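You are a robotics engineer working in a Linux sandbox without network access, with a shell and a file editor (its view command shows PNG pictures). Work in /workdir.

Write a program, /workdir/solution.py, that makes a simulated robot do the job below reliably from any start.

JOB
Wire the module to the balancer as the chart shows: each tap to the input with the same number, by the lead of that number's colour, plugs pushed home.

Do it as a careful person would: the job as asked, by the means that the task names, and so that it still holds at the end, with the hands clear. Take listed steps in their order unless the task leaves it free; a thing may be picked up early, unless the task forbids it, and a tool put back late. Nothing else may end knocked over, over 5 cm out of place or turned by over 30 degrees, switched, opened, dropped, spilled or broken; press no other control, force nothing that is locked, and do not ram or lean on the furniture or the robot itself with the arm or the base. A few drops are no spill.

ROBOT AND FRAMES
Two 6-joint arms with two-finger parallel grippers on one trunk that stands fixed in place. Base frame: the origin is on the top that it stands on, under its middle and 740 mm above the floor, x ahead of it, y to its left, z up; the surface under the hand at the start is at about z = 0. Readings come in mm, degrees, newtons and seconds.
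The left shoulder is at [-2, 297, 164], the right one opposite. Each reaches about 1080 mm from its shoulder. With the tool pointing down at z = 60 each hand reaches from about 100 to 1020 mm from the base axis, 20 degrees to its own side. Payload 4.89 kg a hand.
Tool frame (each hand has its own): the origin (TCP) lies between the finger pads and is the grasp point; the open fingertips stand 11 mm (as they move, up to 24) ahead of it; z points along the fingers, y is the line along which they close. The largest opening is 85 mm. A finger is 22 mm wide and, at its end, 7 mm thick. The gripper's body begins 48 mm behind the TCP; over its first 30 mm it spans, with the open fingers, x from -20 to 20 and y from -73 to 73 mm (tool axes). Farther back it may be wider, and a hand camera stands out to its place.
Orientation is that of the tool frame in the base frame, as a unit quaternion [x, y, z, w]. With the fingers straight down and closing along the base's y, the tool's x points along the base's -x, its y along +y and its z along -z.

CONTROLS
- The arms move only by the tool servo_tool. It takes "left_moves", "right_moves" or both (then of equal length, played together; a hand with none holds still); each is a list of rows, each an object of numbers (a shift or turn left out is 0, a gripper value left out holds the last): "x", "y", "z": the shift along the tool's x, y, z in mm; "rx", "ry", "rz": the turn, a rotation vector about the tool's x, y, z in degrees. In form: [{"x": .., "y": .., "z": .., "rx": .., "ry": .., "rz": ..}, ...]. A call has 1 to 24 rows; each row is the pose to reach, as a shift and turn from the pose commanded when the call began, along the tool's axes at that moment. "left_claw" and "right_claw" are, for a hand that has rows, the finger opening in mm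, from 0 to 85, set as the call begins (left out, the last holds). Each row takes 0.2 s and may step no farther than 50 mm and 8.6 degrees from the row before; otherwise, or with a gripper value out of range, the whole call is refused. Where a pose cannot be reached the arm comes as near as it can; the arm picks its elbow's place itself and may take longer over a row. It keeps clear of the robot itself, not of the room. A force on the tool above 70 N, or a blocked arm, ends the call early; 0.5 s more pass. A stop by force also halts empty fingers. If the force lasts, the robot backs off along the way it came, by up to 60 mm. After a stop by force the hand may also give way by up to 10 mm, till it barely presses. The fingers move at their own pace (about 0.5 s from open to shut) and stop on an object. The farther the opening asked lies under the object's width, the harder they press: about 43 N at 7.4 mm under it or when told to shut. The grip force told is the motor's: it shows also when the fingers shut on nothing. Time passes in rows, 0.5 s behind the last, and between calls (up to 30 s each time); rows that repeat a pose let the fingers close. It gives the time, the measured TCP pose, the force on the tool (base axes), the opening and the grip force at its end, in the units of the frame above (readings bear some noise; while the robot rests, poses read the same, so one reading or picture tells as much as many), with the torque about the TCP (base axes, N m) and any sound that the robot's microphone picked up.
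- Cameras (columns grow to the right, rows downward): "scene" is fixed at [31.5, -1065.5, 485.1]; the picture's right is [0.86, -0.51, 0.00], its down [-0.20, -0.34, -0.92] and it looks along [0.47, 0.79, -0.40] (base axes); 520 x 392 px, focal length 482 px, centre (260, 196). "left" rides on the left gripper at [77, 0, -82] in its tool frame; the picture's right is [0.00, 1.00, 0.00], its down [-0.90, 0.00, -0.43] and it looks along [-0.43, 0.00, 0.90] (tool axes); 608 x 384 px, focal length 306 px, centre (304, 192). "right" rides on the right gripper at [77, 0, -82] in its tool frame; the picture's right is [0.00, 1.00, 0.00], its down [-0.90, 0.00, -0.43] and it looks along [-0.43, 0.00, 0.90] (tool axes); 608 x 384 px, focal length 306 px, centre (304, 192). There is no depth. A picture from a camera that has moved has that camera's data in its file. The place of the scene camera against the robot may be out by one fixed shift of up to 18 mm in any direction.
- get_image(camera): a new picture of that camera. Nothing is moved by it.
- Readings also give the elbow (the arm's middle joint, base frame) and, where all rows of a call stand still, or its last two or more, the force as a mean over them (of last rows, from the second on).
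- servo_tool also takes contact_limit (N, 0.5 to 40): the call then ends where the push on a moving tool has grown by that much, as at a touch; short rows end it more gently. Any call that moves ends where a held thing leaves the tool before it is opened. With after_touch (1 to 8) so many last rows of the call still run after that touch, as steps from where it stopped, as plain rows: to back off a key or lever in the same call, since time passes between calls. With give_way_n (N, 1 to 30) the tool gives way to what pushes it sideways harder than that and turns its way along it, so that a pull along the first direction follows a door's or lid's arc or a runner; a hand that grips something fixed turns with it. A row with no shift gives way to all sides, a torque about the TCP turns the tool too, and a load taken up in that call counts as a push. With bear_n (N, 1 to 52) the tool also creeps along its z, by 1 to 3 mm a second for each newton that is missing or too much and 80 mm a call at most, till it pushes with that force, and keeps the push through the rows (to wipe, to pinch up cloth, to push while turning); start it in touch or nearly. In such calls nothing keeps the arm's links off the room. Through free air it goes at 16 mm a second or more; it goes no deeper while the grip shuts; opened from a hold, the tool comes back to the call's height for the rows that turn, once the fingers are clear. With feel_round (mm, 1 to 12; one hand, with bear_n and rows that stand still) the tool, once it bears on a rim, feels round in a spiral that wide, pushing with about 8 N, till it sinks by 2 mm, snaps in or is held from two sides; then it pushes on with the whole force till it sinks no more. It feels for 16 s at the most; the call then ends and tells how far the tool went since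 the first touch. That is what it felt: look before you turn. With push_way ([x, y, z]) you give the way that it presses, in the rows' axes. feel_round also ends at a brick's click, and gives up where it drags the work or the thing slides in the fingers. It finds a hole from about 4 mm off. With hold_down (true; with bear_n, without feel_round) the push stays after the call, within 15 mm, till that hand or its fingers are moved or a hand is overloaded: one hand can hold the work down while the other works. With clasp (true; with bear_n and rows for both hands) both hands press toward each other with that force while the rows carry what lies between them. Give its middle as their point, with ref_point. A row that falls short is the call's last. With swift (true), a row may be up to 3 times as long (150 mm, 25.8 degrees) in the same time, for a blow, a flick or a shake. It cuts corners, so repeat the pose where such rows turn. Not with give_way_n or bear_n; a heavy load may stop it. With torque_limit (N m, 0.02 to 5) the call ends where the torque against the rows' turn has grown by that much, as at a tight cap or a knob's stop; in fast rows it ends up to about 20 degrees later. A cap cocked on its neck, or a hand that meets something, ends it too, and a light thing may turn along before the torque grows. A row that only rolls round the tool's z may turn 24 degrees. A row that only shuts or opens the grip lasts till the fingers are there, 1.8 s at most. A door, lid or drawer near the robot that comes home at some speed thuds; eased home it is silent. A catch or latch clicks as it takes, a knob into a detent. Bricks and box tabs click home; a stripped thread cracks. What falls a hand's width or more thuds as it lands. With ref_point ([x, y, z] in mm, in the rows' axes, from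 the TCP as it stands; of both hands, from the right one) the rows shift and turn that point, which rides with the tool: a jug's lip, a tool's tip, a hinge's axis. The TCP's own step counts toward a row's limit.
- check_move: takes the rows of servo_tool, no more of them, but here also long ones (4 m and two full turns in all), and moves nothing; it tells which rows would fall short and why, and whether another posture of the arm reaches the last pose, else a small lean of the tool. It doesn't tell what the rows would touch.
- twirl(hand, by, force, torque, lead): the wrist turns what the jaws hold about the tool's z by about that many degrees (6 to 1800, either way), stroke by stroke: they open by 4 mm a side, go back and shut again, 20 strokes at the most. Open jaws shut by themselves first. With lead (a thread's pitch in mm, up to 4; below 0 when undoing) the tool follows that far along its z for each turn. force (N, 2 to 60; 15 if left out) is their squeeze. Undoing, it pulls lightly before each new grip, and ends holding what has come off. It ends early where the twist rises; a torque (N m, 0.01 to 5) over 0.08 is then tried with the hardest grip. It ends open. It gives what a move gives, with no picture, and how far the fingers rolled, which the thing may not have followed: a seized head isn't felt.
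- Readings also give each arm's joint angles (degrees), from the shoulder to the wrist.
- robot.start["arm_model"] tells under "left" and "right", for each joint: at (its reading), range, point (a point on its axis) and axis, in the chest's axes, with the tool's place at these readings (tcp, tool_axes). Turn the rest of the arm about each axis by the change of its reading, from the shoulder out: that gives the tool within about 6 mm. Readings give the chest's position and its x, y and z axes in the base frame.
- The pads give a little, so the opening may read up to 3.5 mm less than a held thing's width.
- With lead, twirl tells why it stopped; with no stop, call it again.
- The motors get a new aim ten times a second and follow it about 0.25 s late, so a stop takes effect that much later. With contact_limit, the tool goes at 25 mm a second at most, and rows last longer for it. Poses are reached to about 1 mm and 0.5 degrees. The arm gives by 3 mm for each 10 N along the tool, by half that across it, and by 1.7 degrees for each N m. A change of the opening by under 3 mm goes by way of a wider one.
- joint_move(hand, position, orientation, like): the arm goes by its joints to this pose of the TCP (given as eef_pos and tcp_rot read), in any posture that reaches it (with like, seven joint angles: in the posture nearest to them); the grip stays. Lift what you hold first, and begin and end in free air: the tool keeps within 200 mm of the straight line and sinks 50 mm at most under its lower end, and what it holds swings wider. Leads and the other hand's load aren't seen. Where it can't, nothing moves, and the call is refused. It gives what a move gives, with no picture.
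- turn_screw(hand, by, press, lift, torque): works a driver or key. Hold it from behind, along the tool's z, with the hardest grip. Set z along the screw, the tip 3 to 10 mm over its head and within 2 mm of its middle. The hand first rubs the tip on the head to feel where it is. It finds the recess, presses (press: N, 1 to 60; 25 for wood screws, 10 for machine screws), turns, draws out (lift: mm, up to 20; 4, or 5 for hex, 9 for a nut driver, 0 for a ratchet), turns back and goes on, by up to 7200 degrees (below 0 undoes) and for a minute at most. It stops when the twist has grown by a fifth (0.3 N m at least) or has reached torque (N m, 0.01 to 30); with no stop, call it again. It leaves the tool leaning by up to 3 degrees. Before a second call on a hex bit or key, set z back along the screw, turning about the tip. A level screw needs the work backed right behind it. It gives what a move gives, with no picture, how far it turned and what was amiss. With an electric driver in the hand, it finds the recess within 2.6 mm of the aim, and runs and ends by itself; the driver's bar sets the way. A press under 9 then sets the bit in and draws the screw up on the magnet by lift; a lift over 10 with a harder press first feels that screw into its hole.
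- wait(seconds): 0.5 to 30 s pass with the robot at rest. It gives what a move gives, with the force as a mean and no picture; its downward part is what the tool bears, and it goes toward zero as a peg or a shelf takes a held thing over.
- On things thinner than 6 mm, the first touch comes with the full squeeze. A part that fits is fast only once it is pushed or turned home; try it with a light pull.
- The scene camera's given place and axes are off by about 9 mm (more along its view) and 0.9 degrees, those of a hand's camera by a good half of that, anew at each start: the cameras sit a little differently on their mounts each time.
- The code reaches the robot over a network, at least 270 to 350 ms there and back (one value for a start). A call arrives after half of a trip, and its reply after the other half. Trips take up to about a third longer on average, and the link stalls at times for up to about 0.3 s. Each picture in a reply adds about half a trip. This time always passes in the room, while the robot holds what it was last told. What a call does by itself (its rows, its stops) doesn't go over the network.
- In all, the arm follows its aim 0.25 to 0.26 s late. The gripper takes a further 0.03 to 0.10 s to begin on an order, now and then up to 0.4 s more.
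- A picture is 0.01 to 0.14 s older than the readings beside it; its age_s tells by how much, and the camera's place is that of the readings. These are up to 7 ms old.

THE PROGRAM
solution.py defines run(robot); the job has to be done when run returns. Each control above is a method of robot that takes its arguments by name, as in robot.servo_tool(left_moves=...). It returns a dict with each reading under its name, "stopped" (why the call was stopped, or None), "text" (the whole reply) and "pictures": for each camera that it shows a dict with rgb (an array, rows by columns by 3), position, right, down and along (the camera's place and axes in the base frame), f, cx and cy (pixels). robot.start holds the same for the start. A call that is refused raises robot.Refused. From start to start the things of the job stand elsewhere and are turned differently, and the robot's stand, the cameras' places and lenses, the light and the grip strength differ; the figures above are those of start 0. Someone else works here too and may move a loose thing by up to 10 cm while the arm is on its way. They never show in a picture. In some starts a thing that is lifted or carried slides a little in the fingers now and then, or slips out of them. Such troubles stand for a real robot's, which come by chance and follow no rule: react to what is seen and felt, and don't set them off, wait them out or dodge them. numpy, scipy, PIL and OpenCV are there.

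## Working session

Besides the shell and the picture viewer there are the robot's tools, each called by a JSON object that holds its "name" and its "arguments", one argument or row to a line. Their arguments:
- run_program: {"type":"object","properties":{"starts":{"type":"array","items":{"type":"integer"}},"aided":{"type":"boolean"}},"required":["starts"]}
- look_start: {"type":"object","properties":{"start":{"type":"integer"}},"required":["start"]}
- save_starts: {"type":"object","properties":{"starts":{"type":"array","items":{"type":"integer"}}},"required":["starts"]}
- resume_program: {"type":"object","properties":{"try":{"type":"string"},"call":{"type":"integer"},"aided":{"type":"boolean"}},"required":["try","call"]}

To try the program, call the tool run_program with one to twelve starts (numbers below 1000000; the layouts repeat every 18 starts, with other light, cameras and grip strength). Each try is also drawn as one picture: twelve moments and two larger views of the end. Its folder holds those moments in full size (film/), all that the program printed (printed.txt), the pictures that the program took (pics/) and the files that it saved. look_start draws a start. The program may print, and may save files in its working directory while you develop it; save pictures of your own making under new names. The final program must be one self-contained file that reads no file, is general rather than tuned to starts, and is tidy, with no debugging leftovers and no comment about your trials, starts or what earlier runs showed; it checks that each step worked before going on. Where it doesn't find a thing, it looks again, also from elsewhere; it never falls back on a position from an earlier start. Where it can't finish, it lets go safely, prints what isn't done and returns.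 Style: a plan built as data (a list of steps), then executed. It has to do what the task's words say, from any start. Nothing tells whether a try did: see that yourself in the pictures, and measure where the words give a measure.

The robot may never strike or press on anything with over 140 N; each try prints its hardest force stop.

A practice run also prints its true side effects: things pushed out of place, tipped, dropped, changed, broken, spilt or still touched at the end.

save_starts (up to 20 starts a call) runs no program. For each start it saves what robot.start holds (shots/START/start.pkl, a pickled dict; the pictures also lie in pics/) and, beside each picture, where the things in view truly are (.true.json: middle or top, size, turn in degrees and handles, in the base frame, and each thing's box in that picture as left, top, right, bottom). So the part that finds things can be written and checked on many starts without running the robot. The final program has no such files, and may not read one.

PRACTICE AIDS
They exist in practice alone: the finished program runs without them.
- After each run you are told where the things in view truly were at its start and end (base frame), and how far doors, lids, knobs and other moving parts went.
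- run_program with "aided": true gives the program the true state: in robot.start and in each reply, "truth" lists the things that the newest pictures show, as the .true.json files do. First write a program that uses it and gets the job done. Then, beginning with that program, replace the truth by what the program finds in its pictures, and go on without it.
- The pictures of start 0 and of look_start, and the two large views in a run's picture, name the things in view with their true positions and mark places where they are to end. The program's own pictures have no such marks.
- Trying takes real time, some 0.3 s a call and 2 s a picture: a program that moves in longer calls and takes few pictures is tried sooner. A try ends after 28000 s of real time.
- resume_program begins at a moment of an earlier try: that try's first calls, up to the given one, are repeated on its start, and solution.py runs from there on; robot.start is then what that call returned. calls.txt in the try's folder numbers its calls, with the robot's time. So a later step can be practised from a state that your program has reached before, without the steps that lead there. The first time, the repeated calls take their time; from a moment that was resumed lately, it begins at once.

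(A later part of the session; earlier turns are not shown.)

```bash
cd /workdir; for s in 1 19 5 23; do echo "=== $s"; grep -E " fit |seize|mount|comes up|PRINT|RESULT|LIMIT|slip|TROUBLE|shut" runs/032_start$s/log.txt | cut -c1-190; done
```

```text
=== 1
64#39   fit green [16, 17, 18] [ 395.2 -323.4   15. ] q 0.94 lead 0.08 pin z -0.43 boot z 0.23 root -4.04
64#39 seize ends right merit -4.95 open 40 slant 17.82 wound 39 -160 anchor None
78#46    . r [ 387.3 -319.1   38.3] F [0.2, -0.1, 0.0] w 32.9 stopped in row 5 (right hand): LIMIT
79#47   comes up False w 32.9
79#47     mounting cost 1.25 slant 62.1 hinge 20.17
84#49     mounted F [ -9.2  -1.7 -11.3] w 32.1 z 50.32 view 19
87#50   comes up False w 21.7
106#63   fit green [22, 23, 24] [ 394.1 -328.6   20.5] q 0.9 lead 0.09 pin z -0.62 boot z 0.12 root -1.8
106#63 seize ends right merit 10.8 open 40 slant 44.22 wound -111 -2 anchor None
124#71   shut right ends 22.4
128#73   TROUBLE in seize : the fingers shut to 22.4 mm
128#73   TROUBLE in free : the fingers shut to 22.4 mm
128#73 PRINT wire lead: the fingers shut to 22.4 mm
143#84   fit green [27, 28, 29] [ 394.1 -329.8   19.4] q 0.88 lead 0.08 pin z -0.54 boot z 0.07 root -1.94
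143#84 seize ends left merit 8.85 open 40 slant 39.94 wound -113 -3 anchor None
167#95    . l [ 384.  -316.6   40.9] F [-1.3, -0.5, -2.0] w 32.2 stopped in row 5 (left hand): LIMIT
168#96   comes up False w 32.2
168#96     mounting cost 2.1 slant 27.71 hinge 33.61
173#98     mounted F [-6.5 -1.5 -1.9] w 32.2 z 58.88 view 30
177#99   comes up False w 21.9
196#112   fit green [33, 34, 35] [ 395.5 -329.7   27.4] q 0.79 lead 0.04 pin z -0.81 boot z -0.2 root -0.95
196#112 seize sides right merit 20.17 open 26 slant 35.47 wound -110 -7 anchor None
212#119    . r [ 389.2 -335.9   38.6] F [0.2, -0.9, -2.8] w 13.3 stopped in row 4 (right hand): LIMIT
213#120   comes up False w 13.3
213#120     mounting cost 1.35 slant 62.52 hinge 0.0
219#122     mounted F [-5.5  3.1 -2.7] w 13.3 z 47.62 view 36
224#123   comes up False w 4.7
242#136   fit green [39, 40, 41] [ 396.5 -320.1   30.6] q 0.87 lead 0.12 pin z -0.65 boot z -0.43 root -0.76
242#136 seize ends right merit 8.4 open 40 slant 40.65 wound -130 15 anchor None
263#146    . r [ 387.3 -333.7   52.8] F [1.4, -1.4, -5.1] w 32.2 stopped in row 4 (right hand): LIMIT
264#147   comes up False w 32.2
264#147     mounting cost 0.0 slant 49.17 hinge 0.0
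268#149     mounted F [-7.8 -0.5  2.4] w 32.0 z 58.22 view 42
272#150   comes up False w 21.8
294#163   fit green [45, 46, 47] [ 396.4 -317.7   29.6] q 0.88 lead 0.11 pin z -0.43 boot z -0.42 root -0.76
294#163 seize length right merit 21.89 open 58 slant 28.15 wound -137 21 anchor None
313#170    . r [ 389.2 -331.2   44.2] F [1.5, -3.3, -6.0] w 49.4 stopped in row 6 (right hand): LIMIT
314#171   comes up False w 49.5
314#171     mounting cost 0.0 slant 65.32 hinge 0.0
317#173     mounted F [-5.2 -0.1 -0.7] w 49.8 z 50.22 view 48
321#174   comes up False w 41.3
340#187   fit green [51, 52, 53] [ 393.3 -319.5   17.8] q 0.94 lead 0.06 pin z 0.32 boot z 0.01 root -1.17
340#187 seize ends left merit 7.69 open 40 slant 40.02 wound -134 5 anchor None
361#194    . l [ 376.2 -313.5   52.2] F [1.2, 0.2, -4.1] w 32.0 stopped in row 11 (left hand): LIMIT
362#195   comes up False w 32.0
362#195     mounting cost 2.28 slant 21.67 hinge 25.89
369#198     mounted F [ 0.8 -1.2  3.8] w 32.0 z 65.08 view 54
374#199   comes up False w 21.9
394#212   fit green [57, 58, 59] [ 393.8 -319.1   23.9] q 0.86 lead 0.04 pin z 0.49 boot z -0.38 root -1.31
394#212 seize sides left merit 11.13 open 26 slant 46.85 wound -141 45 anchor None
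415#221    . l [ 381.  -314.9   35.9] F [0.8, 1.4, -2.9] w 12.8 stopped in row 5 (left hand): LIMIT
416#222   comes up False w 12.8
416#222     mounting cost 0.0 slant 11.23 hinge 0.0
420#224     mounted F [-4.   2.8 -3.1] w 12.8 z 55.68 view 60
425#225 PRINT dev time limit
=== 19
60#39   fit green [16, 17, 18] [ 394.8 -324.8   14.4] q 0.91 lead 0.08 pin z -0.39 boot z 0.29 root -3.86
60#39 seize ends right merit -5.12 open 40 slant 32.54 wound 47 -162 anchor None
71#44   shut right ends 21.0
75#46   TROUBLE in seize : the fingers shut to 21.0 mm
75#46   TROUBLE in free : the fingers shut to 21.0 mm
75#46 PRINT wire lead: the fingers shut to 21.0 mm
89#57   fit green [21, 22, 23] [ 393.1 -327.7   16.1] q 0.87 lead 0.1 pin z -0.44 boot z 0.27 root -2.15
89#57 seize ends right merit 9.69 open 40 slant 43.53 wound 35 -151 anchor None
107#66    . r [ 381.  -316.5   37.1] F [-0.9, 0.1, -3.4] w 32.1 stopped in row 4 (right hand): LIMIT
108#67   comes up False w 32.1
108#67     mounting cost 1.28 slant 41.57 hinge 20.49
113#69     mounted F [-7.  -0.5 -4.6] w 32.1 z 55.5 view 24
118#70   comes up False w 21.4
135#83   fit green [27, 28, 29] [ 393.6 -330.4   19.6] q 0.93 lead 0.09 pin z -0.54 boot z 0.1 root -1.85
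135#83 seize ends left merit 9.06 open 40 slant 39.51 wound 41 -153 anchor None
156#92    . l [ 381.4 -318.5   38.9] F [0.1, -0.6, -3.6] w 32.1 stopped in row 4 (left hand): LIMIT
157#93   comes up False w 32.1
157#93     mounting cost 2.18 slant 28.87 hinge 34.99
162#95     mounted F [-6.5 -0.9 -1.4] w 32.1 z 59.6 view 30
166#96   comes up False w 22.1
184#109   fit green [33, 34, 35] [ 393.7 -330.3   21.4] q 0.91 lead 0.06 pin z -0.61 boot z 0.08 root -1.66
184#109 seize ends right merit 9.65 open 40 slant 43.36 wound 38 -153 anchor None
207#118    . r [ 383.6 -317.6   47.3] F [0.6, 0.8, -3.0] w 31.7 stopped in row 7 (right hand): LIMIT
208#119   comes up False w 31.7
208#119     mounting cost 1.01 slant 43.96 hinge 14.15
216#122     mounted F [-5.  -5.   1.3] w 31.7 z 53.1 view 36
219#123   comes up False w 21.9
234#136   fit green [39, 40, 41] [ 394.  -331.8   27.7] q 0.88 lead 0.08 pin z -0.79 boot z -0.09 root -0.71
234#136 seize sides right merit 15.88 open 26 slant 38.97 wound -103 -6 anchor None
256#143    . r [ 386.4 -337.    40.9] F [-0.9, 3.1, -2.0] w 12.7 stopped in row 4 (right hand): LIMIT
256#144   comes up False w 13.8
256#144     mounting cost 0.0 slant 57.33 hinge 0.0
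261#146     mounted F [-8.2  1.2 -1.2] w 13.9 z 49.4 view 42
268#147   comes up False w 4.0
286#160   fit green [45, 46, 47] [ 392.4 -321.9   21.9] q 0.89 lead 0.04 pin z -0.42 boot z -0.04 root -1.35
286#160 seize ends right merit 10.28 open 40 slant 17.52 wound -121 7 anchor None
303#167    . r [ 384.6 -327.4   44.6] F [1.0, -2.0, -1.3] w 33.2 stopped in row 4 (right hand): LIMIT
304#168   comes up False w 33.2
304#168     mounting cost 0.0 slant 65.63 hinge 0.0
309#170     mounted F [-4.3 -5.3  2.2] w 33.2 z 52.1 view 48
312#171   comes up False w 22.0
330#184   fit green [51, 52, 53] [ 394.4 -320.7   29.6] q 0.9 lead 0.02 pin z -0.29 boot z -0.46 root -0.15
334#186   fit green [51, 52, 53, 54] [ 394.2 -320.7   29.6] q 0.92 lead 0.04 pin z -0.28 boot z -0.45 root -0.1
334#186 seize length right merit 21.55 open 58 slant 16.3 wound 142 26 anchor None
355#196    . r [ 390.3 -330.9   49.8] F [0.6, -1.2, -5.7] w 50.4 stopped in row 7 (right hand): LIMIT
356#197   comes up False w 50.4
356#197     mounting cost 0.0 slant 62.91 hinge 0.0
361#199     mounted F [-10.2   1.7   3. ] w 49.9 z 50.5 view 55
364#200   comes up False w 40.2
380#213   fit green [58, 59, 60] [ 395.5 -322.2   32.9] q 0.87 lead 0.11 pin z -0.54 boot z -0.41 root -1.02
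380#213 seize sides right merit 18.99 open 26 slant 48.42 wound -125 18 anchor None
399#221    . r [ 390.1 -311.    47.1] F [-1.3, 2.0, -5.9] w 13.2 stopped in row 5 (right hand): LIMIT
400#222   comes up False w 13.2
400#222     mounting cost 0.49 slant 27.05 hinge 6.13
404#224     mounted F [-11.9  -5.6   6.9] w 13.2 z 56.3 view 61
409#225   comes up False w 4.6
421#232 PRINT dev time limit
=== 5
69#43   fit white [16, 17, 18] [ 177.5 -262.8   10.7] q 0.72 lead 0.02 pin z 0.11 boot z 0.27 root -3.22
80#47   fit white [16, 17, 18, 19] [ 177.4 -262.8   10.9] q 0.74 lead 0.05 pin z 0.1 boot z 0.23 root -3.29
80#47 seize length left merit 13.73 open 58 slant 3.01 wound -18 -8 anchor [ 430.  -250.9   40. ]
97#53    . l [ 169.5 -269.6   29.2] F [0.2, 2.3, -3.2] w 49.9 stopped in row 5 (left hand): LIMIT
98#54   comes up False w 49.9
98#54     mounting cost 2.78 slant 47.1 hinge 46.31
103#56     mounted F [ -6.9   2.5 -10.9] w 49.9 z 49.73 view 20
106#57   comes up False w 38.5
141#76   fit white [23, 24, 25] [ 177.5 -261.2   12.7] q 0.66 lead 0.03 pin z 0.38 boot z 0.1 root -2.71
141#76 seize length right merit 5.69 open 58 slant 22.04 wound -23 -2 anchor [ 430.  -250.9   40. ]
161#84    . r [ 171.5 -261.3   34. ] F [-0.1, 1.6, -1.9] w 50.5 stopped in row 4 (right hand): LIMIT
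162#85   comes up False w 50.5
162#85     mounting cost 1.19 slant 63.21 hinge 19.3
167#87     mounted F [-3.4  1.7 -8.5] w 50.5 z 47.17 view 26
170#88   comes up False w 40.1
202#104   fit white [29, 30, 31] [ 177.4 -261.1   12.6] q 0.67 lead 0.05 pin z 0.4 boot z 0.13 root -2.6
202#104 seize ends right merit -1.89 open 40 slant 23.6 wound -22 -5 anchor [ 430.  -250.9   40. ]
220#111   comes up False w 22.0
253#127   fit white [34, 35, 36] [ 177.4 -261.1   13. ] q 0.68 lead 0.03 pin z 0.33 boot z 0.15 root -2.5
253#127 seize ends left merit 1.99 open 40 slant 22.49 wound -22 -5 anchor [ 430.  -250.9   40. ]
269#133    . l [ 170.3 -251.7   48.5] F [-1.3, 2.4, -3.6] w 32.5 stopped in row 9 (left hand): LIMIT
270#134   comes up False w 31.8
270#134     mounting cost 1.25 slant 53.27 hinge 20.42
275#136     mounted F [-2.3 -1.5 -8.7] w 31.8 z 56.23 view 37
278#137   comes up False w 21.8
316#156   fit white [40, 41, 42] [ 177.4 -260.6   15.4] q 0.73 lead 0.06 pin z 0.61 boot z -0.12 root -3.15
316#156 seize ends left merit -7.43 open 40 slant 37.78 wound -25 19 anchor [ 430.  -250.9   40. ]
335#165    . l [ 171.6 -245.2   41.9] F [0.7, 1.6, -4.0] w 32.7 stopped in row 7 (left hand): LIMIT
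336#166   comes up False w 32.7
336#166     mounting cost 0.86 slant 53.11 hinge 12.97
341#168     mounted F [ -2.2  -0.8 -10.4] w 32.7 z 56.93 view 43
344#169   comes up False w 21.9
379#186   fit white [46, 47, 48] [ 177.4 -260.7   16.1] q 0.78 lead 0.07 pin z 0.62 boot z -0.1 root -3.26
379#186 seize ends right merit -12.94 open 40 slant 38.65 wound -24 17 anchor [ 430.  -250.9   40. ]
390#189    . r [ 177.8 -227.3   57. ] F [-2.4, -0.1, 0.5] w 40.5 stopped in row 1 (right hand): LIMIT
393#191   TROUBLE in seize : the fingers met something on the way in
393#191   TROUBLE in free : the fingers met something on the way in
393#191 PRINT wire lead: the fingers met something on the way in
420#204   fit white [51, 52, 53] [ 177.4 -260.5   15.9] q 0.8 lead 0.08 pin z 0.63 boot z -0.11 root -3.1
420#204 seize ends left merit -15.4 open 40 slant 38.76 wound -25 18 anchor [ 430.  -250.9   40. ]
426#205 PRINT dev time limit
=== 23
65#43   fit white [16, 17, 18] [ 177.  -262.3   10.7] q 0.75 lead 0.02 pin z 0.1 boot z 0.21 root -4.06
78#48   fit white [16, 17, 18, 19] [ 176.9 -262.4   10.6] q 0.79 lead 0.04 pin z 0.11 boot z 0.22 root -3.83
78#48 seize length left merit 10.74 open 58 slant 3.08 wound -18 -7 anchor [ 428.9 -250.8   40. ]
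94#54    . l [ 167.7 -269.2   29.8] F [1.0, 1.3, -4.2] w 49.9 stopped in row 5 (left hand): LIMIT
95#55   comes up False w 49.9
95#55     mounting cost 2.77 slant 46.94 hinge 46.19
100#57     mounted F [-5.3  0.7 -9.4] w 49.9 z 51.62 view 20
104#58   comes up False w 40.2
140#77   fit white [23, 24, 25] [ 176.8 -261.2   12.8] q 0.68 lead 0.03 pin z 0.37 boot z 0.12 root -3.1
140#77 seize length right merit 1.59 open 58 slant 21.62 wound -22 -3 anchor [ 428.9 -250.8   40. ]
156#83    . r [ 170.2 -261.8   35.2] F [0.3, 3.8, -2.5] w 50.6 stopped in row 6 (right hand): LIMIT
157#84   comes up False w 50.6
157#84     mounting cost 1.2 slant 64.05 hinge 19.58
162#86     mounted F [ -4.1   1.7 -10.3] w 50.6 z 47.78 view 26
165#87   comes up False w 40.2
199#103   fit white [29, 30, 31] [ 176.7 -260.8   12.7] q 0.82 lead 0.05 pin z 0.37 boot z 0.15 root -2.97
199#103 seize ends right merit -1.79 open 40 slant 21.75 wound -22 -6 anchor [ 428.9 -250.8   40. ]
218#109    . r [ 171.9 -250.6   47.6] F [0.3, 0.6, -3.8] w 31.9 stopped in row 9 (right hand): LIMIT
219#110   comes up False w 32.3
219#110     mounting cost 2.45 slant 58.55 hinge 28.1
227#113     mounted F [ 1.1  1.9 -7.5] w 32.3 z 56.48 view 32
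230#114   comes up False w 22.1
264#130   fit white [35, 36, 37] [ 174.9 -267.    15.5] q 0.87 lead 0.05 pin z 0.54 boot z -0.27 root -5.74
264#130   TROUBLE in connect : its plug cannot be taken where it lies
264#130   TROUBLE in free : its plug cannot be taken where it lies
264#130 PRINT wire lead: its plug cannot be taken where it lies
292#142   fit white [40, 41, 42] [ 428.8 -250.2   39.6] q 0.34 lead 0.03 pin z -1.0 boot z 0.05 root 8.44
292#142 seize top left merit 3.21 open 23 slant 4.1 wound 25 -32 anchor None
320#152    . l [ 555.7 -263.2  118.8] F [-6.1, 0.5, -1.6] w 13.8 stopped in row 5 (left hand): LIMIT
320#152   TROUBLE in tow : the left hand was stopped on its way
340#157   TROUBLE in connect : the left hand was stopped on its way
340#157 PRINT wire lead: the left hand was stopped on its way
358#168   fit white [45, 46, 47] [ 312.8 -150.     7.9] q 0.85 lead 0.07 pin z -0.02 boot z -0.17 root 85.59
358#168 seize pin right merit 3.08 open 17 slant 0.0 wound 72 -26 anchor None
370#174    . r [ 341.5 -148.    24.3] F [0.0, -0.5, 0.6] w 16.9 stopped in row 5 (right hand): LIMIT
390#177    . r [ 559.7 -211.7  140.4] F [-6.6, -1.2, -1.6] w 4.0 stopped in row 11 (right hand): LIMIT
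390#177   TROUBLE in tow : the right hand was stopped on its way
393#178   TROUBLE in put_down : the right hand was stopped on its way
393#178   TROUBLE in connect : the right hand was stopped on its way
393#178 PRINT wire lead: the right hand was stopped on its way
413#191   fit white [50, 51, 52] [ 522.4 -187.3    6.4] q 0.86 lead 0.09 pin z 0.03 boot z 0.14 root 69.66
413#191 seize pin right merit 2.46 open 17 slant 0.0 wound 16 33 anchor None
421#194 PRINT dev time limit
```

```bash
cd /workdir && for s in 2 3 8 9 12; do echo "=== $s"; grep -E " fit |seize|mount|comes up|PRINT|RESULT|LIMIT|slip|TROUBLE|shut" runs/032_start$s/log.txt | cut -c1-190; done
```

```text
=== 2
67#40   fit yellow [16, 17, 18] [ 228.6 -470.4    9.4] q 0.89 lead 0.04 pin z 0.14 boot z 0.23 root -6.1
67#40 seize ends left merit 9.19 open 40 slant 7.9 wound 2 -8 anchor None
89#50    . l [ 222.  -467.6   36.5] F [1.6, -2.2, -2.4] w 32.6 stopped in row 5 (left hand): LIMIT
90#51   comes up False w 32.6
90#51     mounting cost 2.77 slant 47.31 hinge 46.06
120#66   fit yellow [21, 22, 23] [ 229.3 -471.2   25.9] q 0.72 lead 0.02 pin z 0.1 boot z -0.39 root -3.92
124#68   fit yellow [21, 22, 23, 24] [ 229.1 -471.4   26. ] q 0.74 lead 0.03 pin z 0.1 boot z -0.43 root -4.49
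124#68 seize length left merit 20.79 open 58 slant 13.33 wound 3 35 anchor None
152#79    . l [ 229.5 -477.1   49.3] F [1.7, 1.6, -3.7] w 50.8 stopped in row 6 (left hand): LIMIT
153#80   comes up False w 50.8
153#80     mounting cost 2.16 slant 33.46 hinge 11.25
157#82     mounted F [ 0.3 -2.2 -1.7] w 50.8 z 52.88 view 25
160#83   comes up False w 40.1
181#96   fit yellow [28, 29, 30] [ 234.4 -473.6   34.8] q 0.74 lead 0.07 pin z 0.1 boot z -0.72 root -0.7
181#96 seize length right merit 22.89 open 58 slant 24.6 wound 20 61 anchor None
200#103    . r [ 247.5 -474.2   51.6] F [0.5, 2.6, -6.7] w 50.3 stopped in row 5 (right hand): LIMIT
201#104   comes up False w 50.3
201#104     mounting cost 0.51 slant 58.47 hinge 3.96
206#106     mounted F [-5.4 -4.3 -2.3] w 50.3 z 45.22 view 31
209#107   comes up False w 40.1
229#120   fit yellow [34, 35, 36] [ 235.7 -472.3   36.4] q 0.76 lead 0.08 pin z 0.1 boot z -0.82 root -0.86
229#120 seize length right merit 22.88 open 58 slant 24.6 wound 15 75 anchor None
249#130    . r [ 244.5 -474.9   54.7] F [1.4, -0.1, -5.5] w 50.0 stopped in row 5 (right hand): LIMIT
250#131   comes up False w 50.0
250#131     mounting cost 0.0 slant 48.42 hinge 0.0
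254#133     mounted F [ 0.1 -1.4 -3.6] w 50.0 z 52.72 view 37
257#134   comes up False w 40.0
276#147   fit yellow [40, 41, 42] [ 236.8 -465.3   37.3] q 0.67 lead 0.05 pin z 0.38 boot z -0.89 root 1.33
276#147 seize sides right merit 22.65 open 26 slant 28.0 wound -21 133 anchor None
294#155    . r [ 237.4 -470.7   50.9] F [0.5, -1.9, -3.3] w 12.8 stopped in row 4 (right hand): LIMIT
295#156   comes up False w 12.8
295#156     mounting cost 0.0 slant 39.59 hinge 0.0
298#158     mounted F [-0.7  0.9 -4.7] w 12.8 z 52.22 view 43
303#159   comes up False w 4.2
325#173   fit yellow [46, 47, 48] [ 247.8 -456.8   39. ] q 0.7 lead 0.03 pin z 0.41 boot z -0.81 root 4.45
325#173   TROUBLE in connect : its plug cannot be taken where it lies
325#173 PRINT wire lead: its plug cannot be taken where it lies
348#183   fit yellow [51, 52, 53] [ 538.1 -467.7    5.5] q 0.72 lead 0.05 pin z 0.03 boot z 0.0 root 53.13
348#183 seize pin right merit 2.62 open 17 slant 0.0 wound -15 -163 anchor None
373#192    . r [ 610.2 -500.3  117.1] F [-5.8, 0.6, -1.5] w 4.2 stopped in row 5 (right hand): LIMIT
373#192   TROUBLE in tow : the right hand was stopped on its way
383#196   TROUBLE in connect : the right hand was stopped on its way
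383#196 PRINT wire lead: the right hand was stopped on its way
399#207   fit yellow [56, 57, 58] [ 603.6 -504.     9.5] q 0.75 lead 0.1 pin z 0.04 boot z 0.55 root 85.63
399#207 seize pin right merit 2.32 open 17 slant 0.0 wound -1 -5 anchor None
420#216    . r [ 605.  -488.6  105. ] F [-6.4, 0.6, -1.0] w 4.4 stopped in row 3 (right hand): LIMIT
420#216   TROUBLE in tow : the right hand was stopped on its way
424#217 PRINT dev time limit
=== 3
61#39   fit white [16, 17, 18] [ 449.4 -327.5    9.6] q 0.89 lead 0.03 pin z 0.11 boot z 0.39 root -5.96
61#39 seize length right merit 23.3 open 58 slant 6.43 wound -153 18 anchor None
74#45    . r [ 440.7 -320.5   26.6] F [1.0, -1.6, -3.8] w 50.3 stopped in row 5 (right hand): LIMIT
75#46   comes up False w 50.3
75#46     mounting cost 3.05 slant 51.98 hinge 50.83
80#48     mounted F [-15.4  -2.3  -8.3] w 50.3 z 50.06 view 19
86#49   comes up True w 50.3
100#53 RESULT white FREED
119#64   fit yellow [22, 23, 24] [ 225.4 -249.5   11.4] q 0.74 lead 0.02 pin z 0.3 boot z 0.35 root 0.67
123#66   fit yellow [22, 23, 24, 25] [ 225.4 -249.3   11.1] q 0.77 lead 0.02 pin z 0.31 boot z 0.28 root 0.28
128#68   fit yellow [22, 23, 24, 25, 26] [ 225.4 -249.2   11.9] q 0.77 lead 0.02 pin z 0.29 boot z 0.28 root 0.28
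128#68 seize length right merit 16.11 open 58 slant 16.75 wound -17 -15 anchor None
144#74    . r [ 219.5 -250.6   32.4] F [-0.2, 1.2, -1.5] w 50.5 stopped in row 5 (right hand): LIMIT
145#75   comes up False w 50.5
145#75     mounting cost 2.75 slant 48.58 hinge 45.44
150#77     mounted F [-8.3  2.5 -6.3] w 50.5 z 50.86 view 27
154#78   comes up False w 40.7
176#91   fit yellow [30, 31, 32] [ 222.1 -255.4   27.5] q 0.62 lead 0.03 pin z 0.37 boot z -0.47 root -0.25
176#91 seize length right merit 22.92 open 58 slant 21.45 wound -1 48 anchor None
194#98    . r [ 222.2 -255.7   51.5] F [1.2, 1.5, -5.2] w 50.4 stopped in row 7 (right hand): LIMIT
195#99   comes up False w 50.4
195#99     mounting cost 0.0 slant 50.53 hinge 0.0
199#101     mounted F [-7.4  3.8  4.4] w 50.4 z 50.66 view 33
204#102   comes up False w 38.2
226#115   fit yellow [36, 37, 38] [ 234.  -265.8   41.1] q 0.74 lead 0.03 pin z -0.42 boot z -0.81 root -0.05
226#115 seize sides right merit 21.43 open 26 slant 42.49 wound 43 32 anchor None
249#122    . r [ 228.4 -258.1   52.8] F [1.7, 0.5, -5.5] w 13.3 stopped in row 4 (right hand): LIMIT
250#123   comes up False w 13.3
250#123     mounting cost 0.28 slant 51.98 hinge 3.61
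255#125     mounted F [-11.7  -3.6  -1.2] w 12.5 z 51.76 view 39
260#126    . r [ 257.3 -259.4   63.7] F [-1.1, 0.0, -23.3] w 12.5 stopped in row 14 (right hand): LIMIT
261#127   comes up False w 12.5
290#143   fit yellow [42, 43, 44] [ 253.2 -261.1   43.7] q 0.82 lead 0.01 pin z 0.22 boot z 0.97 root 38.03
299#148   fit yellow [42, 43, 44, 45] [ 253.1 -260.8   43.6] q 0.81 lead 0.01 pin z 0.22 boot z 0.98 root 37.95
303#150   fit yellow [42, 43, 44, 45, 46] [ 253.1 -260.9   43.7] q 0.83 lead 0.0 pin z 0.21 boot z 0.98 root 37.97
303#150 seize pin left merit 0.91 open 17 slant 12.25 wound -19 0 anchor None
327#161    . l [ 228.4 -260.8   80. ] F [0.1, -0.1, -0.1] w 0.0 stopped in row 5 (left hand): LIMIT
327#161   TROUBLE in lift : the plug slipped in the left hand
327#161   TROUBLE in connect : the plug slipped in the left hand
327#161 PRINT wire lead: the plug slipped in the left hand
350#175   fit yellow [49, 50, 51] [ 254.4 -256.1   43.6] q 0.76 lead 0.02 pin z 0.27 boot z -0.96 root 5.45
358#180   fit yellow [49, 50, 51, 52] [ 254.4 -256.2   43.7] q 0.78 lead 0.01 pin z 0.27 boot z -0.96 root 5.48
362#182   fit yellow [49, 50, 51, 52, 53] [ 254.4 -256.2   43.5] q 0.81 lead 0.01 pin z 0.27 boot z -0.96 root 5.36
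362#182 seize pin right merit 2.18 open 17 slant 19.83 wound -175 176 anchor None
380#189    . r [ 230.4 -256.7   78.6] F [2.6, 0.9, -5.0] w 4.2 stopped in row 4 (right hand): LIMIT
380#189   TROUBLE in lift : the plug does not come up
382#190    . r [ 230.5 -256.6   82.9] F [-0.5, -0.5, 0.0] w 0.1 stopped in row 1 (right hand): LIMIT
382#190   TROUBLE in put_down : the right hand was stopped on its way
382#190   TROUBLE in connect : the plug does not come up
382#190 PRINT wire lead: the plug does not come up
404#205   fit yellow [56, 57, 58] [ 235.8 -267.6   43.2] q 0.61 lead 0.05 pin z -0.64 boot z -0.76 root 1.3
404#205 seize body right merit -5.94 open 25 slant 8.53 wound 37 -8 anchor None
421#212 PRINT dev time limit
=== 8
58#39   fit black [16, 17, 18] [516.2 317.5  16. ] q 0.72 lead 0.02 pin z 0.05 boot z -0.04 root -2.15
62#41   fit black [16, 17, 18, 19] [516.8 317.6  16.2] q 0.73 lead 0.02 pin z 0.05 boot z -0.17 root -1.48
66#43   fit black [16, 17, 18, 19, 20] [516.5 317.8  16.1] q 0.76 lead 0.03 pin z 0.08 boot z -0.05 root -1.9
66#43 seize ends left merit 10.56 open 40 slant 24.4 wound -7 -7 anchor [259.4 300.2  40. ]
86#50    . l [523.9 317.7  56.9] F [-3.3, 1.5, -2.7] w 32.5 stopped in row 12 (left hand): LIMIT
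87#51   comes up False w 32.5
87#51     mounting cost 1.15 slant 33.86 hinge 19.19
92#53     mounted F [5.  1.5 0.2] w 32.5 z 59.93 view 21
95#54   comes up False w 22.6
117#67   fit black [24, 25, 26] [515.  319.   26.2] q 0.68 lead 0.07 pin z -0.22 boot z -0.4 root -1.18
117#67 seize sides left merit 14.44 open 26 slant 44.08 wound -5 -25 anchor [259.4 300.2  40. ]
130#72    . l [523.  316.5  40. ] F [-2.6, -2.2, -3.6] w 13.1 stopped in row 5 (left hand): LIMIT
132#73   comes up False w 13.1
132#73     mounting cost 0.0 slant 27.15 hinge 0.0
135#75     mounted F [ 2.1 -4.8  0. ] w 13.1 z 52.63 view 27
140#76   comes up False w 3.7
158#89   fit black [30, 31, 32] [511.  315.8  34.4] q 0.65 lead 0.08 pin z -0.65 boot z -0.66 root 1.48
158#89 seize sides left merit 21.6 open 26 slant 24.68 wound -30 -16 anchor [259.4 300.2  40. ]
172#95    . l [515.7 314.4  48. ] F [1.6, -0.2, -3.0] w 12.6 stopped in row 4 (left hand): LIMIT
173#96   comes up False w 12.6
173#96     mounting cost 0.0 slant 38.77 hinge 0.0
179#98     mounted F [ 5.  -2.5  1. ] w 13.2 z 48.53 view 33
184#99   comes up False w 4.1
203#112   fit black [36, 37, 38] [510.6 312.4  31.9] q 0.55 lead 0.05 pin z -0.76 boot z -0.52 root -0.91
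203#112 seize sides left merit 21.89 open 26 slant 22.96 wound -31 -11 anchor [259.4 300.2  40. ]
220#121    . l [514.8 315.7  45. ] F [0.8, -0.5, -5.6] w 13.0 stopped in row 4 (left hand): LIMIT
221#122   comes up False w 13.0
221#122     mounting cost 0.0 slant 46.47 hinge 0.0
225#124     mounted F [14.6  1.2 -3.2] w 13.0 z 49.03 view 39
230#125   comes up False w 18.6
251#138   fit black [42, 43, 44] [527.9 385.8   6.8] q 0.79 lead 0.02 pin z 0.04 boot z -0.19 root 21.5
256#140   fit black [42, 43, 44, 45] [528.2 385.9   7.3] q 0.81 lead 0.02 pin z 0.03 boot z -0.2 root 21.82
261#142   fit black [42, 43, 44, 45, 46] [528.3 385.8   7.1] q 0.8 lead 0.04 pin z 0.05 boot z -0.18 root 21.85
261#142 seize pin left merit 2.61 open 17 slant 0.0 wound -25 -18 anchor None
338#175    . r [434.8 121.4 151.7] F [-0.1, -1.1, 0.3] w 13.4 stopped in row 5 (right hand): LIMIT
349#182    . r [425.6 117.7 133.7] F [0.9, -0.1, 0.0] w 13.1 heard: snap stopped in row 8 (right hand): LIMIT
371#196   fit black [53, 54, 55] [246.9 249.7  30.6] q 0.66 lead 0.05 pin z 0.06 boot z 0.21 root 10.73
371#196 seize body right merit -10.32 open 25 slant 12.4 wound 24 -15 anchor [424.9 117.4 116. ]
421#214 PRINT dev time limit
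=== 9
54#39   fit blue [16, 17, 18] [ 509.7 -426.4   12.5] q 0.9 lead 0.04 pin z -0.11 boot z 0.35 root -6.41
54#39 seize length right merit 11.44 open 58 slant 6.11 wound 75 -57 anchor [ 259.7 -443.7   40. ]
70#45    . r [ 518.  -435.1   37.5] F [0.0, 1.1, -4.0] w 49.8 stopped in row 9 (right hand): LIMIT
71#46   comes up False w 49.8
71#46     mounting cost 4.48 slant 25.85 hinge 74.68
76#48     mounted F [ 5.6 -0.2  0.6] w 49.8 z 54.92 view 19
79#49   comes up False w 39.8
97#62   fit blue [22, 23, 24] [ 502.4 -433.6   40.5] q 0.88 lead 0.06 pin z -0.54 boot z -0.71 root 0.2
97#62 seize length right merit 21.31 open 58 slant 32.38 wound -17 -24 anchor [ 259.7 -443.7   40. ]
112#68    . r [ 508.5 -446.7   51.1] F [-1.0, -1.7, -4.4] w 50.0 stopped in row 5 (right hand): LIMIT
112#69   comes up False w 50.0
112#69     mounting cost 0.0 slant 27.35 hinge 0.0
116#71     mounted F [ 2.3 -1.9 -1.1] w 50.0 z 57.12 view 25
123#72   comes up True w 50.0
135#76 RESULT blue FREED
=== 12
57#40   fit green [16, 17, 18] [446.8  -1.1  16. ] q 0.86 lead 0.01 pin z -0.06 boot z 0.28 root -3.66
60#42   fit green [16, 17, 18, 19] [446.6  -1.1  16. ] q 0.89 lead 0.05 pin z -0.06 boot z 0.27 root -3.96
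60#42 seize length right merit 20.5 open 58 slant 36.04 wound -21 -150 anchor None
73#45    . r [455.8   5.8  33.7] F [0.3, -2.9, -0.3] w 58.1 stopped in row 5 (right hand): LIMIT
76#47    . r [455.9   5.9  37.5] F [1.3, 0.5, -1.6] w 49.8 stopped in row 5 (right hand): LIMIT
77#48   comes up False w 49.8
77#48     mounting cost 4.29 slant 60.09 hinge 71.49
99#62   fit green [22, 23, 24] [446.3  -6.5  27.3] q 0.84 lead 0.07 pin z 0.18 boot z -0.2 root 1.25
99#62 seize length right merit 21.99 open 58 slant 15.65 wound -7 -179 anchor None
117#68    . r [451.3  -0.9  45.5] F [1.6, 0.4, -5.0] w 49.8 stopped in row 4 (right hand): LIMIT
118#69   comes up False w 49.8
118#69     mounting cost 1.01 slant 63.5 hinge 16.7
123#71     mounted F [-5.6  0.9 14.7] w 49.8 z 57.2 view 25
130#72   comes up True w 49.8
130#72   TROUBLE in put_down : there is no way to lay the plug down
130#72   TROUBLE in put_down : there is no way to lay the plug down
130#72   TROUBLE in put_down : there is no way to lay the plug down
130#72   TROUBLE in put_down : there is no way to lay the plug down
130#72   TROUBLE in put_down : there is no way to lay the plug down
130#72   TROUBLE in put_down : there is no way to lay the plug down
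130#72   TROUBLE in put_down : there is no way to lay the plug down
130#72   TROUBLE in put_down : there is no way to lay the plug down
130#72   TROUBLE in put_down : there is no way to lay the plug down
130#72   TROUBLE in put_down : there is no way to lay the plug down
130#72   TROUBLE in put_down : there is no way to lay the plug down
130#72   TROUBLE in put_down : there is no way to lay the plug down
130#72   TROUBLE in put_down : there is no way to lay the plug down
130#72   TROUBLE in put_down : there is no way to lay the plug down
130#72   TROUBLE in put_down : there is no way to lay the plug down
130#72   TROUBLE in put_down : there is no way to lay the plug down
130#72   TROUBLE in put_down : there is no way to lay the plug down
130#72   TROUBLE in put_down : there is no way to lay the plug down
130#72   TROUBLE in put_down : there is no way to lay the plug down
130#72   TROUBLE in put_down : there is no way to lay the plug down
130#72   TROUBLE in put_down : there is no way to lay the plug down
130#72   TROUBLE in put_down : there is no way to lay the plug down
130#72   TROUBLE in put_down : there is no way to lay the plug down
130#72   TROUBLE in put_down : there is no way to lay the plug down
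130#72   TROUBLE in free : there is no place to lay the plug down
130#72 PRINT wire lead: there is no place to lay the plug down
152#87   fit green [28, 29, 30] [446.  -18.2  15.2] q 0.87 lead 0.08 pin z 0.59 boot z 0.44 root 3.46
152#87 seize lead right merit -5.95 open 19 slant 0.0 wound -17 -122 anchor None
176#94    . r [394.  -27.   37.1] F [0.4, -0.4, 0.4] w 2.2 stopped in row 15 (right hand): LIMIT
195#107   fit green [33, 34, 35] [431.3 -24.8   6.6] q 0.86 lead 0.1 pin z -0.02 boot z -0.09 root 10.23
195#107 seize pin right merit 1.3 open 17 slant 0.0 wound -96 178 anchor None
265#134    . l [465.5 136.4 150.4] F [-0.1, 0.3, 1.3] w 12.8 stopped in row 6 (left hand): LIMIT
273#139    . l [456.5 134.2 132.6] F [0.8, 0.9, 1.2] w 12.8 heard: snap stopped in row 8 (left hand): LIMIT
297#154   fit green [42, 43, 44] [338.6  20.9   6.4] q 0.84 lead 0.05 pin z 0.04 boot z 0.12 root 70.35
297#154 seize pin right merit 2.42 open 17 slant 0.0 wound -42 63 anchor [457.  134.6 116. ]
364#183    . l [263.2 152.6 105.6] F [0.9, -0.8, 0.8] w 12.8 stopped in row 6 (left hand): LIMIT
372#188    . l [273.  152.2  87.8] F [-1.0, -0.7, 1.3] w 12.6 heard: snap stopped in row 8 (left hand): LIMIT
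374#190 RESULT green NOT freed
```

```bash
cd /workdir; cat cw.py; grep -n "BODY\b.*=\|BOOT_\|PIN_TIP\|STRIP\|LEAD_ROOT" src/p5*.py src/p6*.py src/p1*.py | head -20
```

```text
"""cw.py COLS MM run:x,y,z:n,n,n ...  crops round a point"""
import sys
from dv import *
ims=[];lab=[]
for a in sys.argv[3:]:
    name,p,ns=a.split(':'); name=name if '_' in name else open('cur').read().strip()+'_start'+name
    r=Run(name); p=np.array([float(x) for x in p.split(',')])
    for n in ns.split(','):
        v=r.view(int(n),False); ims.append(crop(v,v.rgb,p,float(sys.argv[2]),260)[0]); lab.append(f"{name} v{n}")
sheet(ims,'v/a.png',int(sys.argv[1]),1,lab)
src/p5_bench.py:5:CHART_WIDTH, CHART_LEAN, STRIPE_PITCH = 423.0, 30.0, 49.0
src/p5_bench.py:228:                stripes = [[[(k - 3.5) * STRIPE_PITCH, up, 0] for up in range(122, 196, 4)] for k in range(8)]
src/p6_plug.py:6:BODY = np.array([7.5, 6.5, 16.0])
src/p6_plug.py:7:PIN_LENGTH, PIN_TIP, BOOT_AT = 18.0, 34.0, 8.0
src/p6_plug.py:9:BOOT_POINTS = np.array([[x, 0, BOOT_AT] for x in np.linspace(9, 21.5, 6)])
src/p6_plug.py:10:LEAD_ROOT, BOOT_END = np.array([17.0, 0.0, BOOT_AT]), np.array([20.0, 0.0, BOOT_AT])
src/p6_plug.py:11:OUTLINE = np.vstack([Box(np.eye(4), 2 * BODY - 1.4).corners(), LEAD_ROOT, UP * PIN_TIP])
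src/p6_plug.py:24:            length = 1.7 * BODY[axis] / len(cells[axis]) * (0.5 if signs == (1, 1) else 1)
src/p6_plug.py:65:        stalks = np.vstack([PIN_POINTS, BOOT_POINTS])
```

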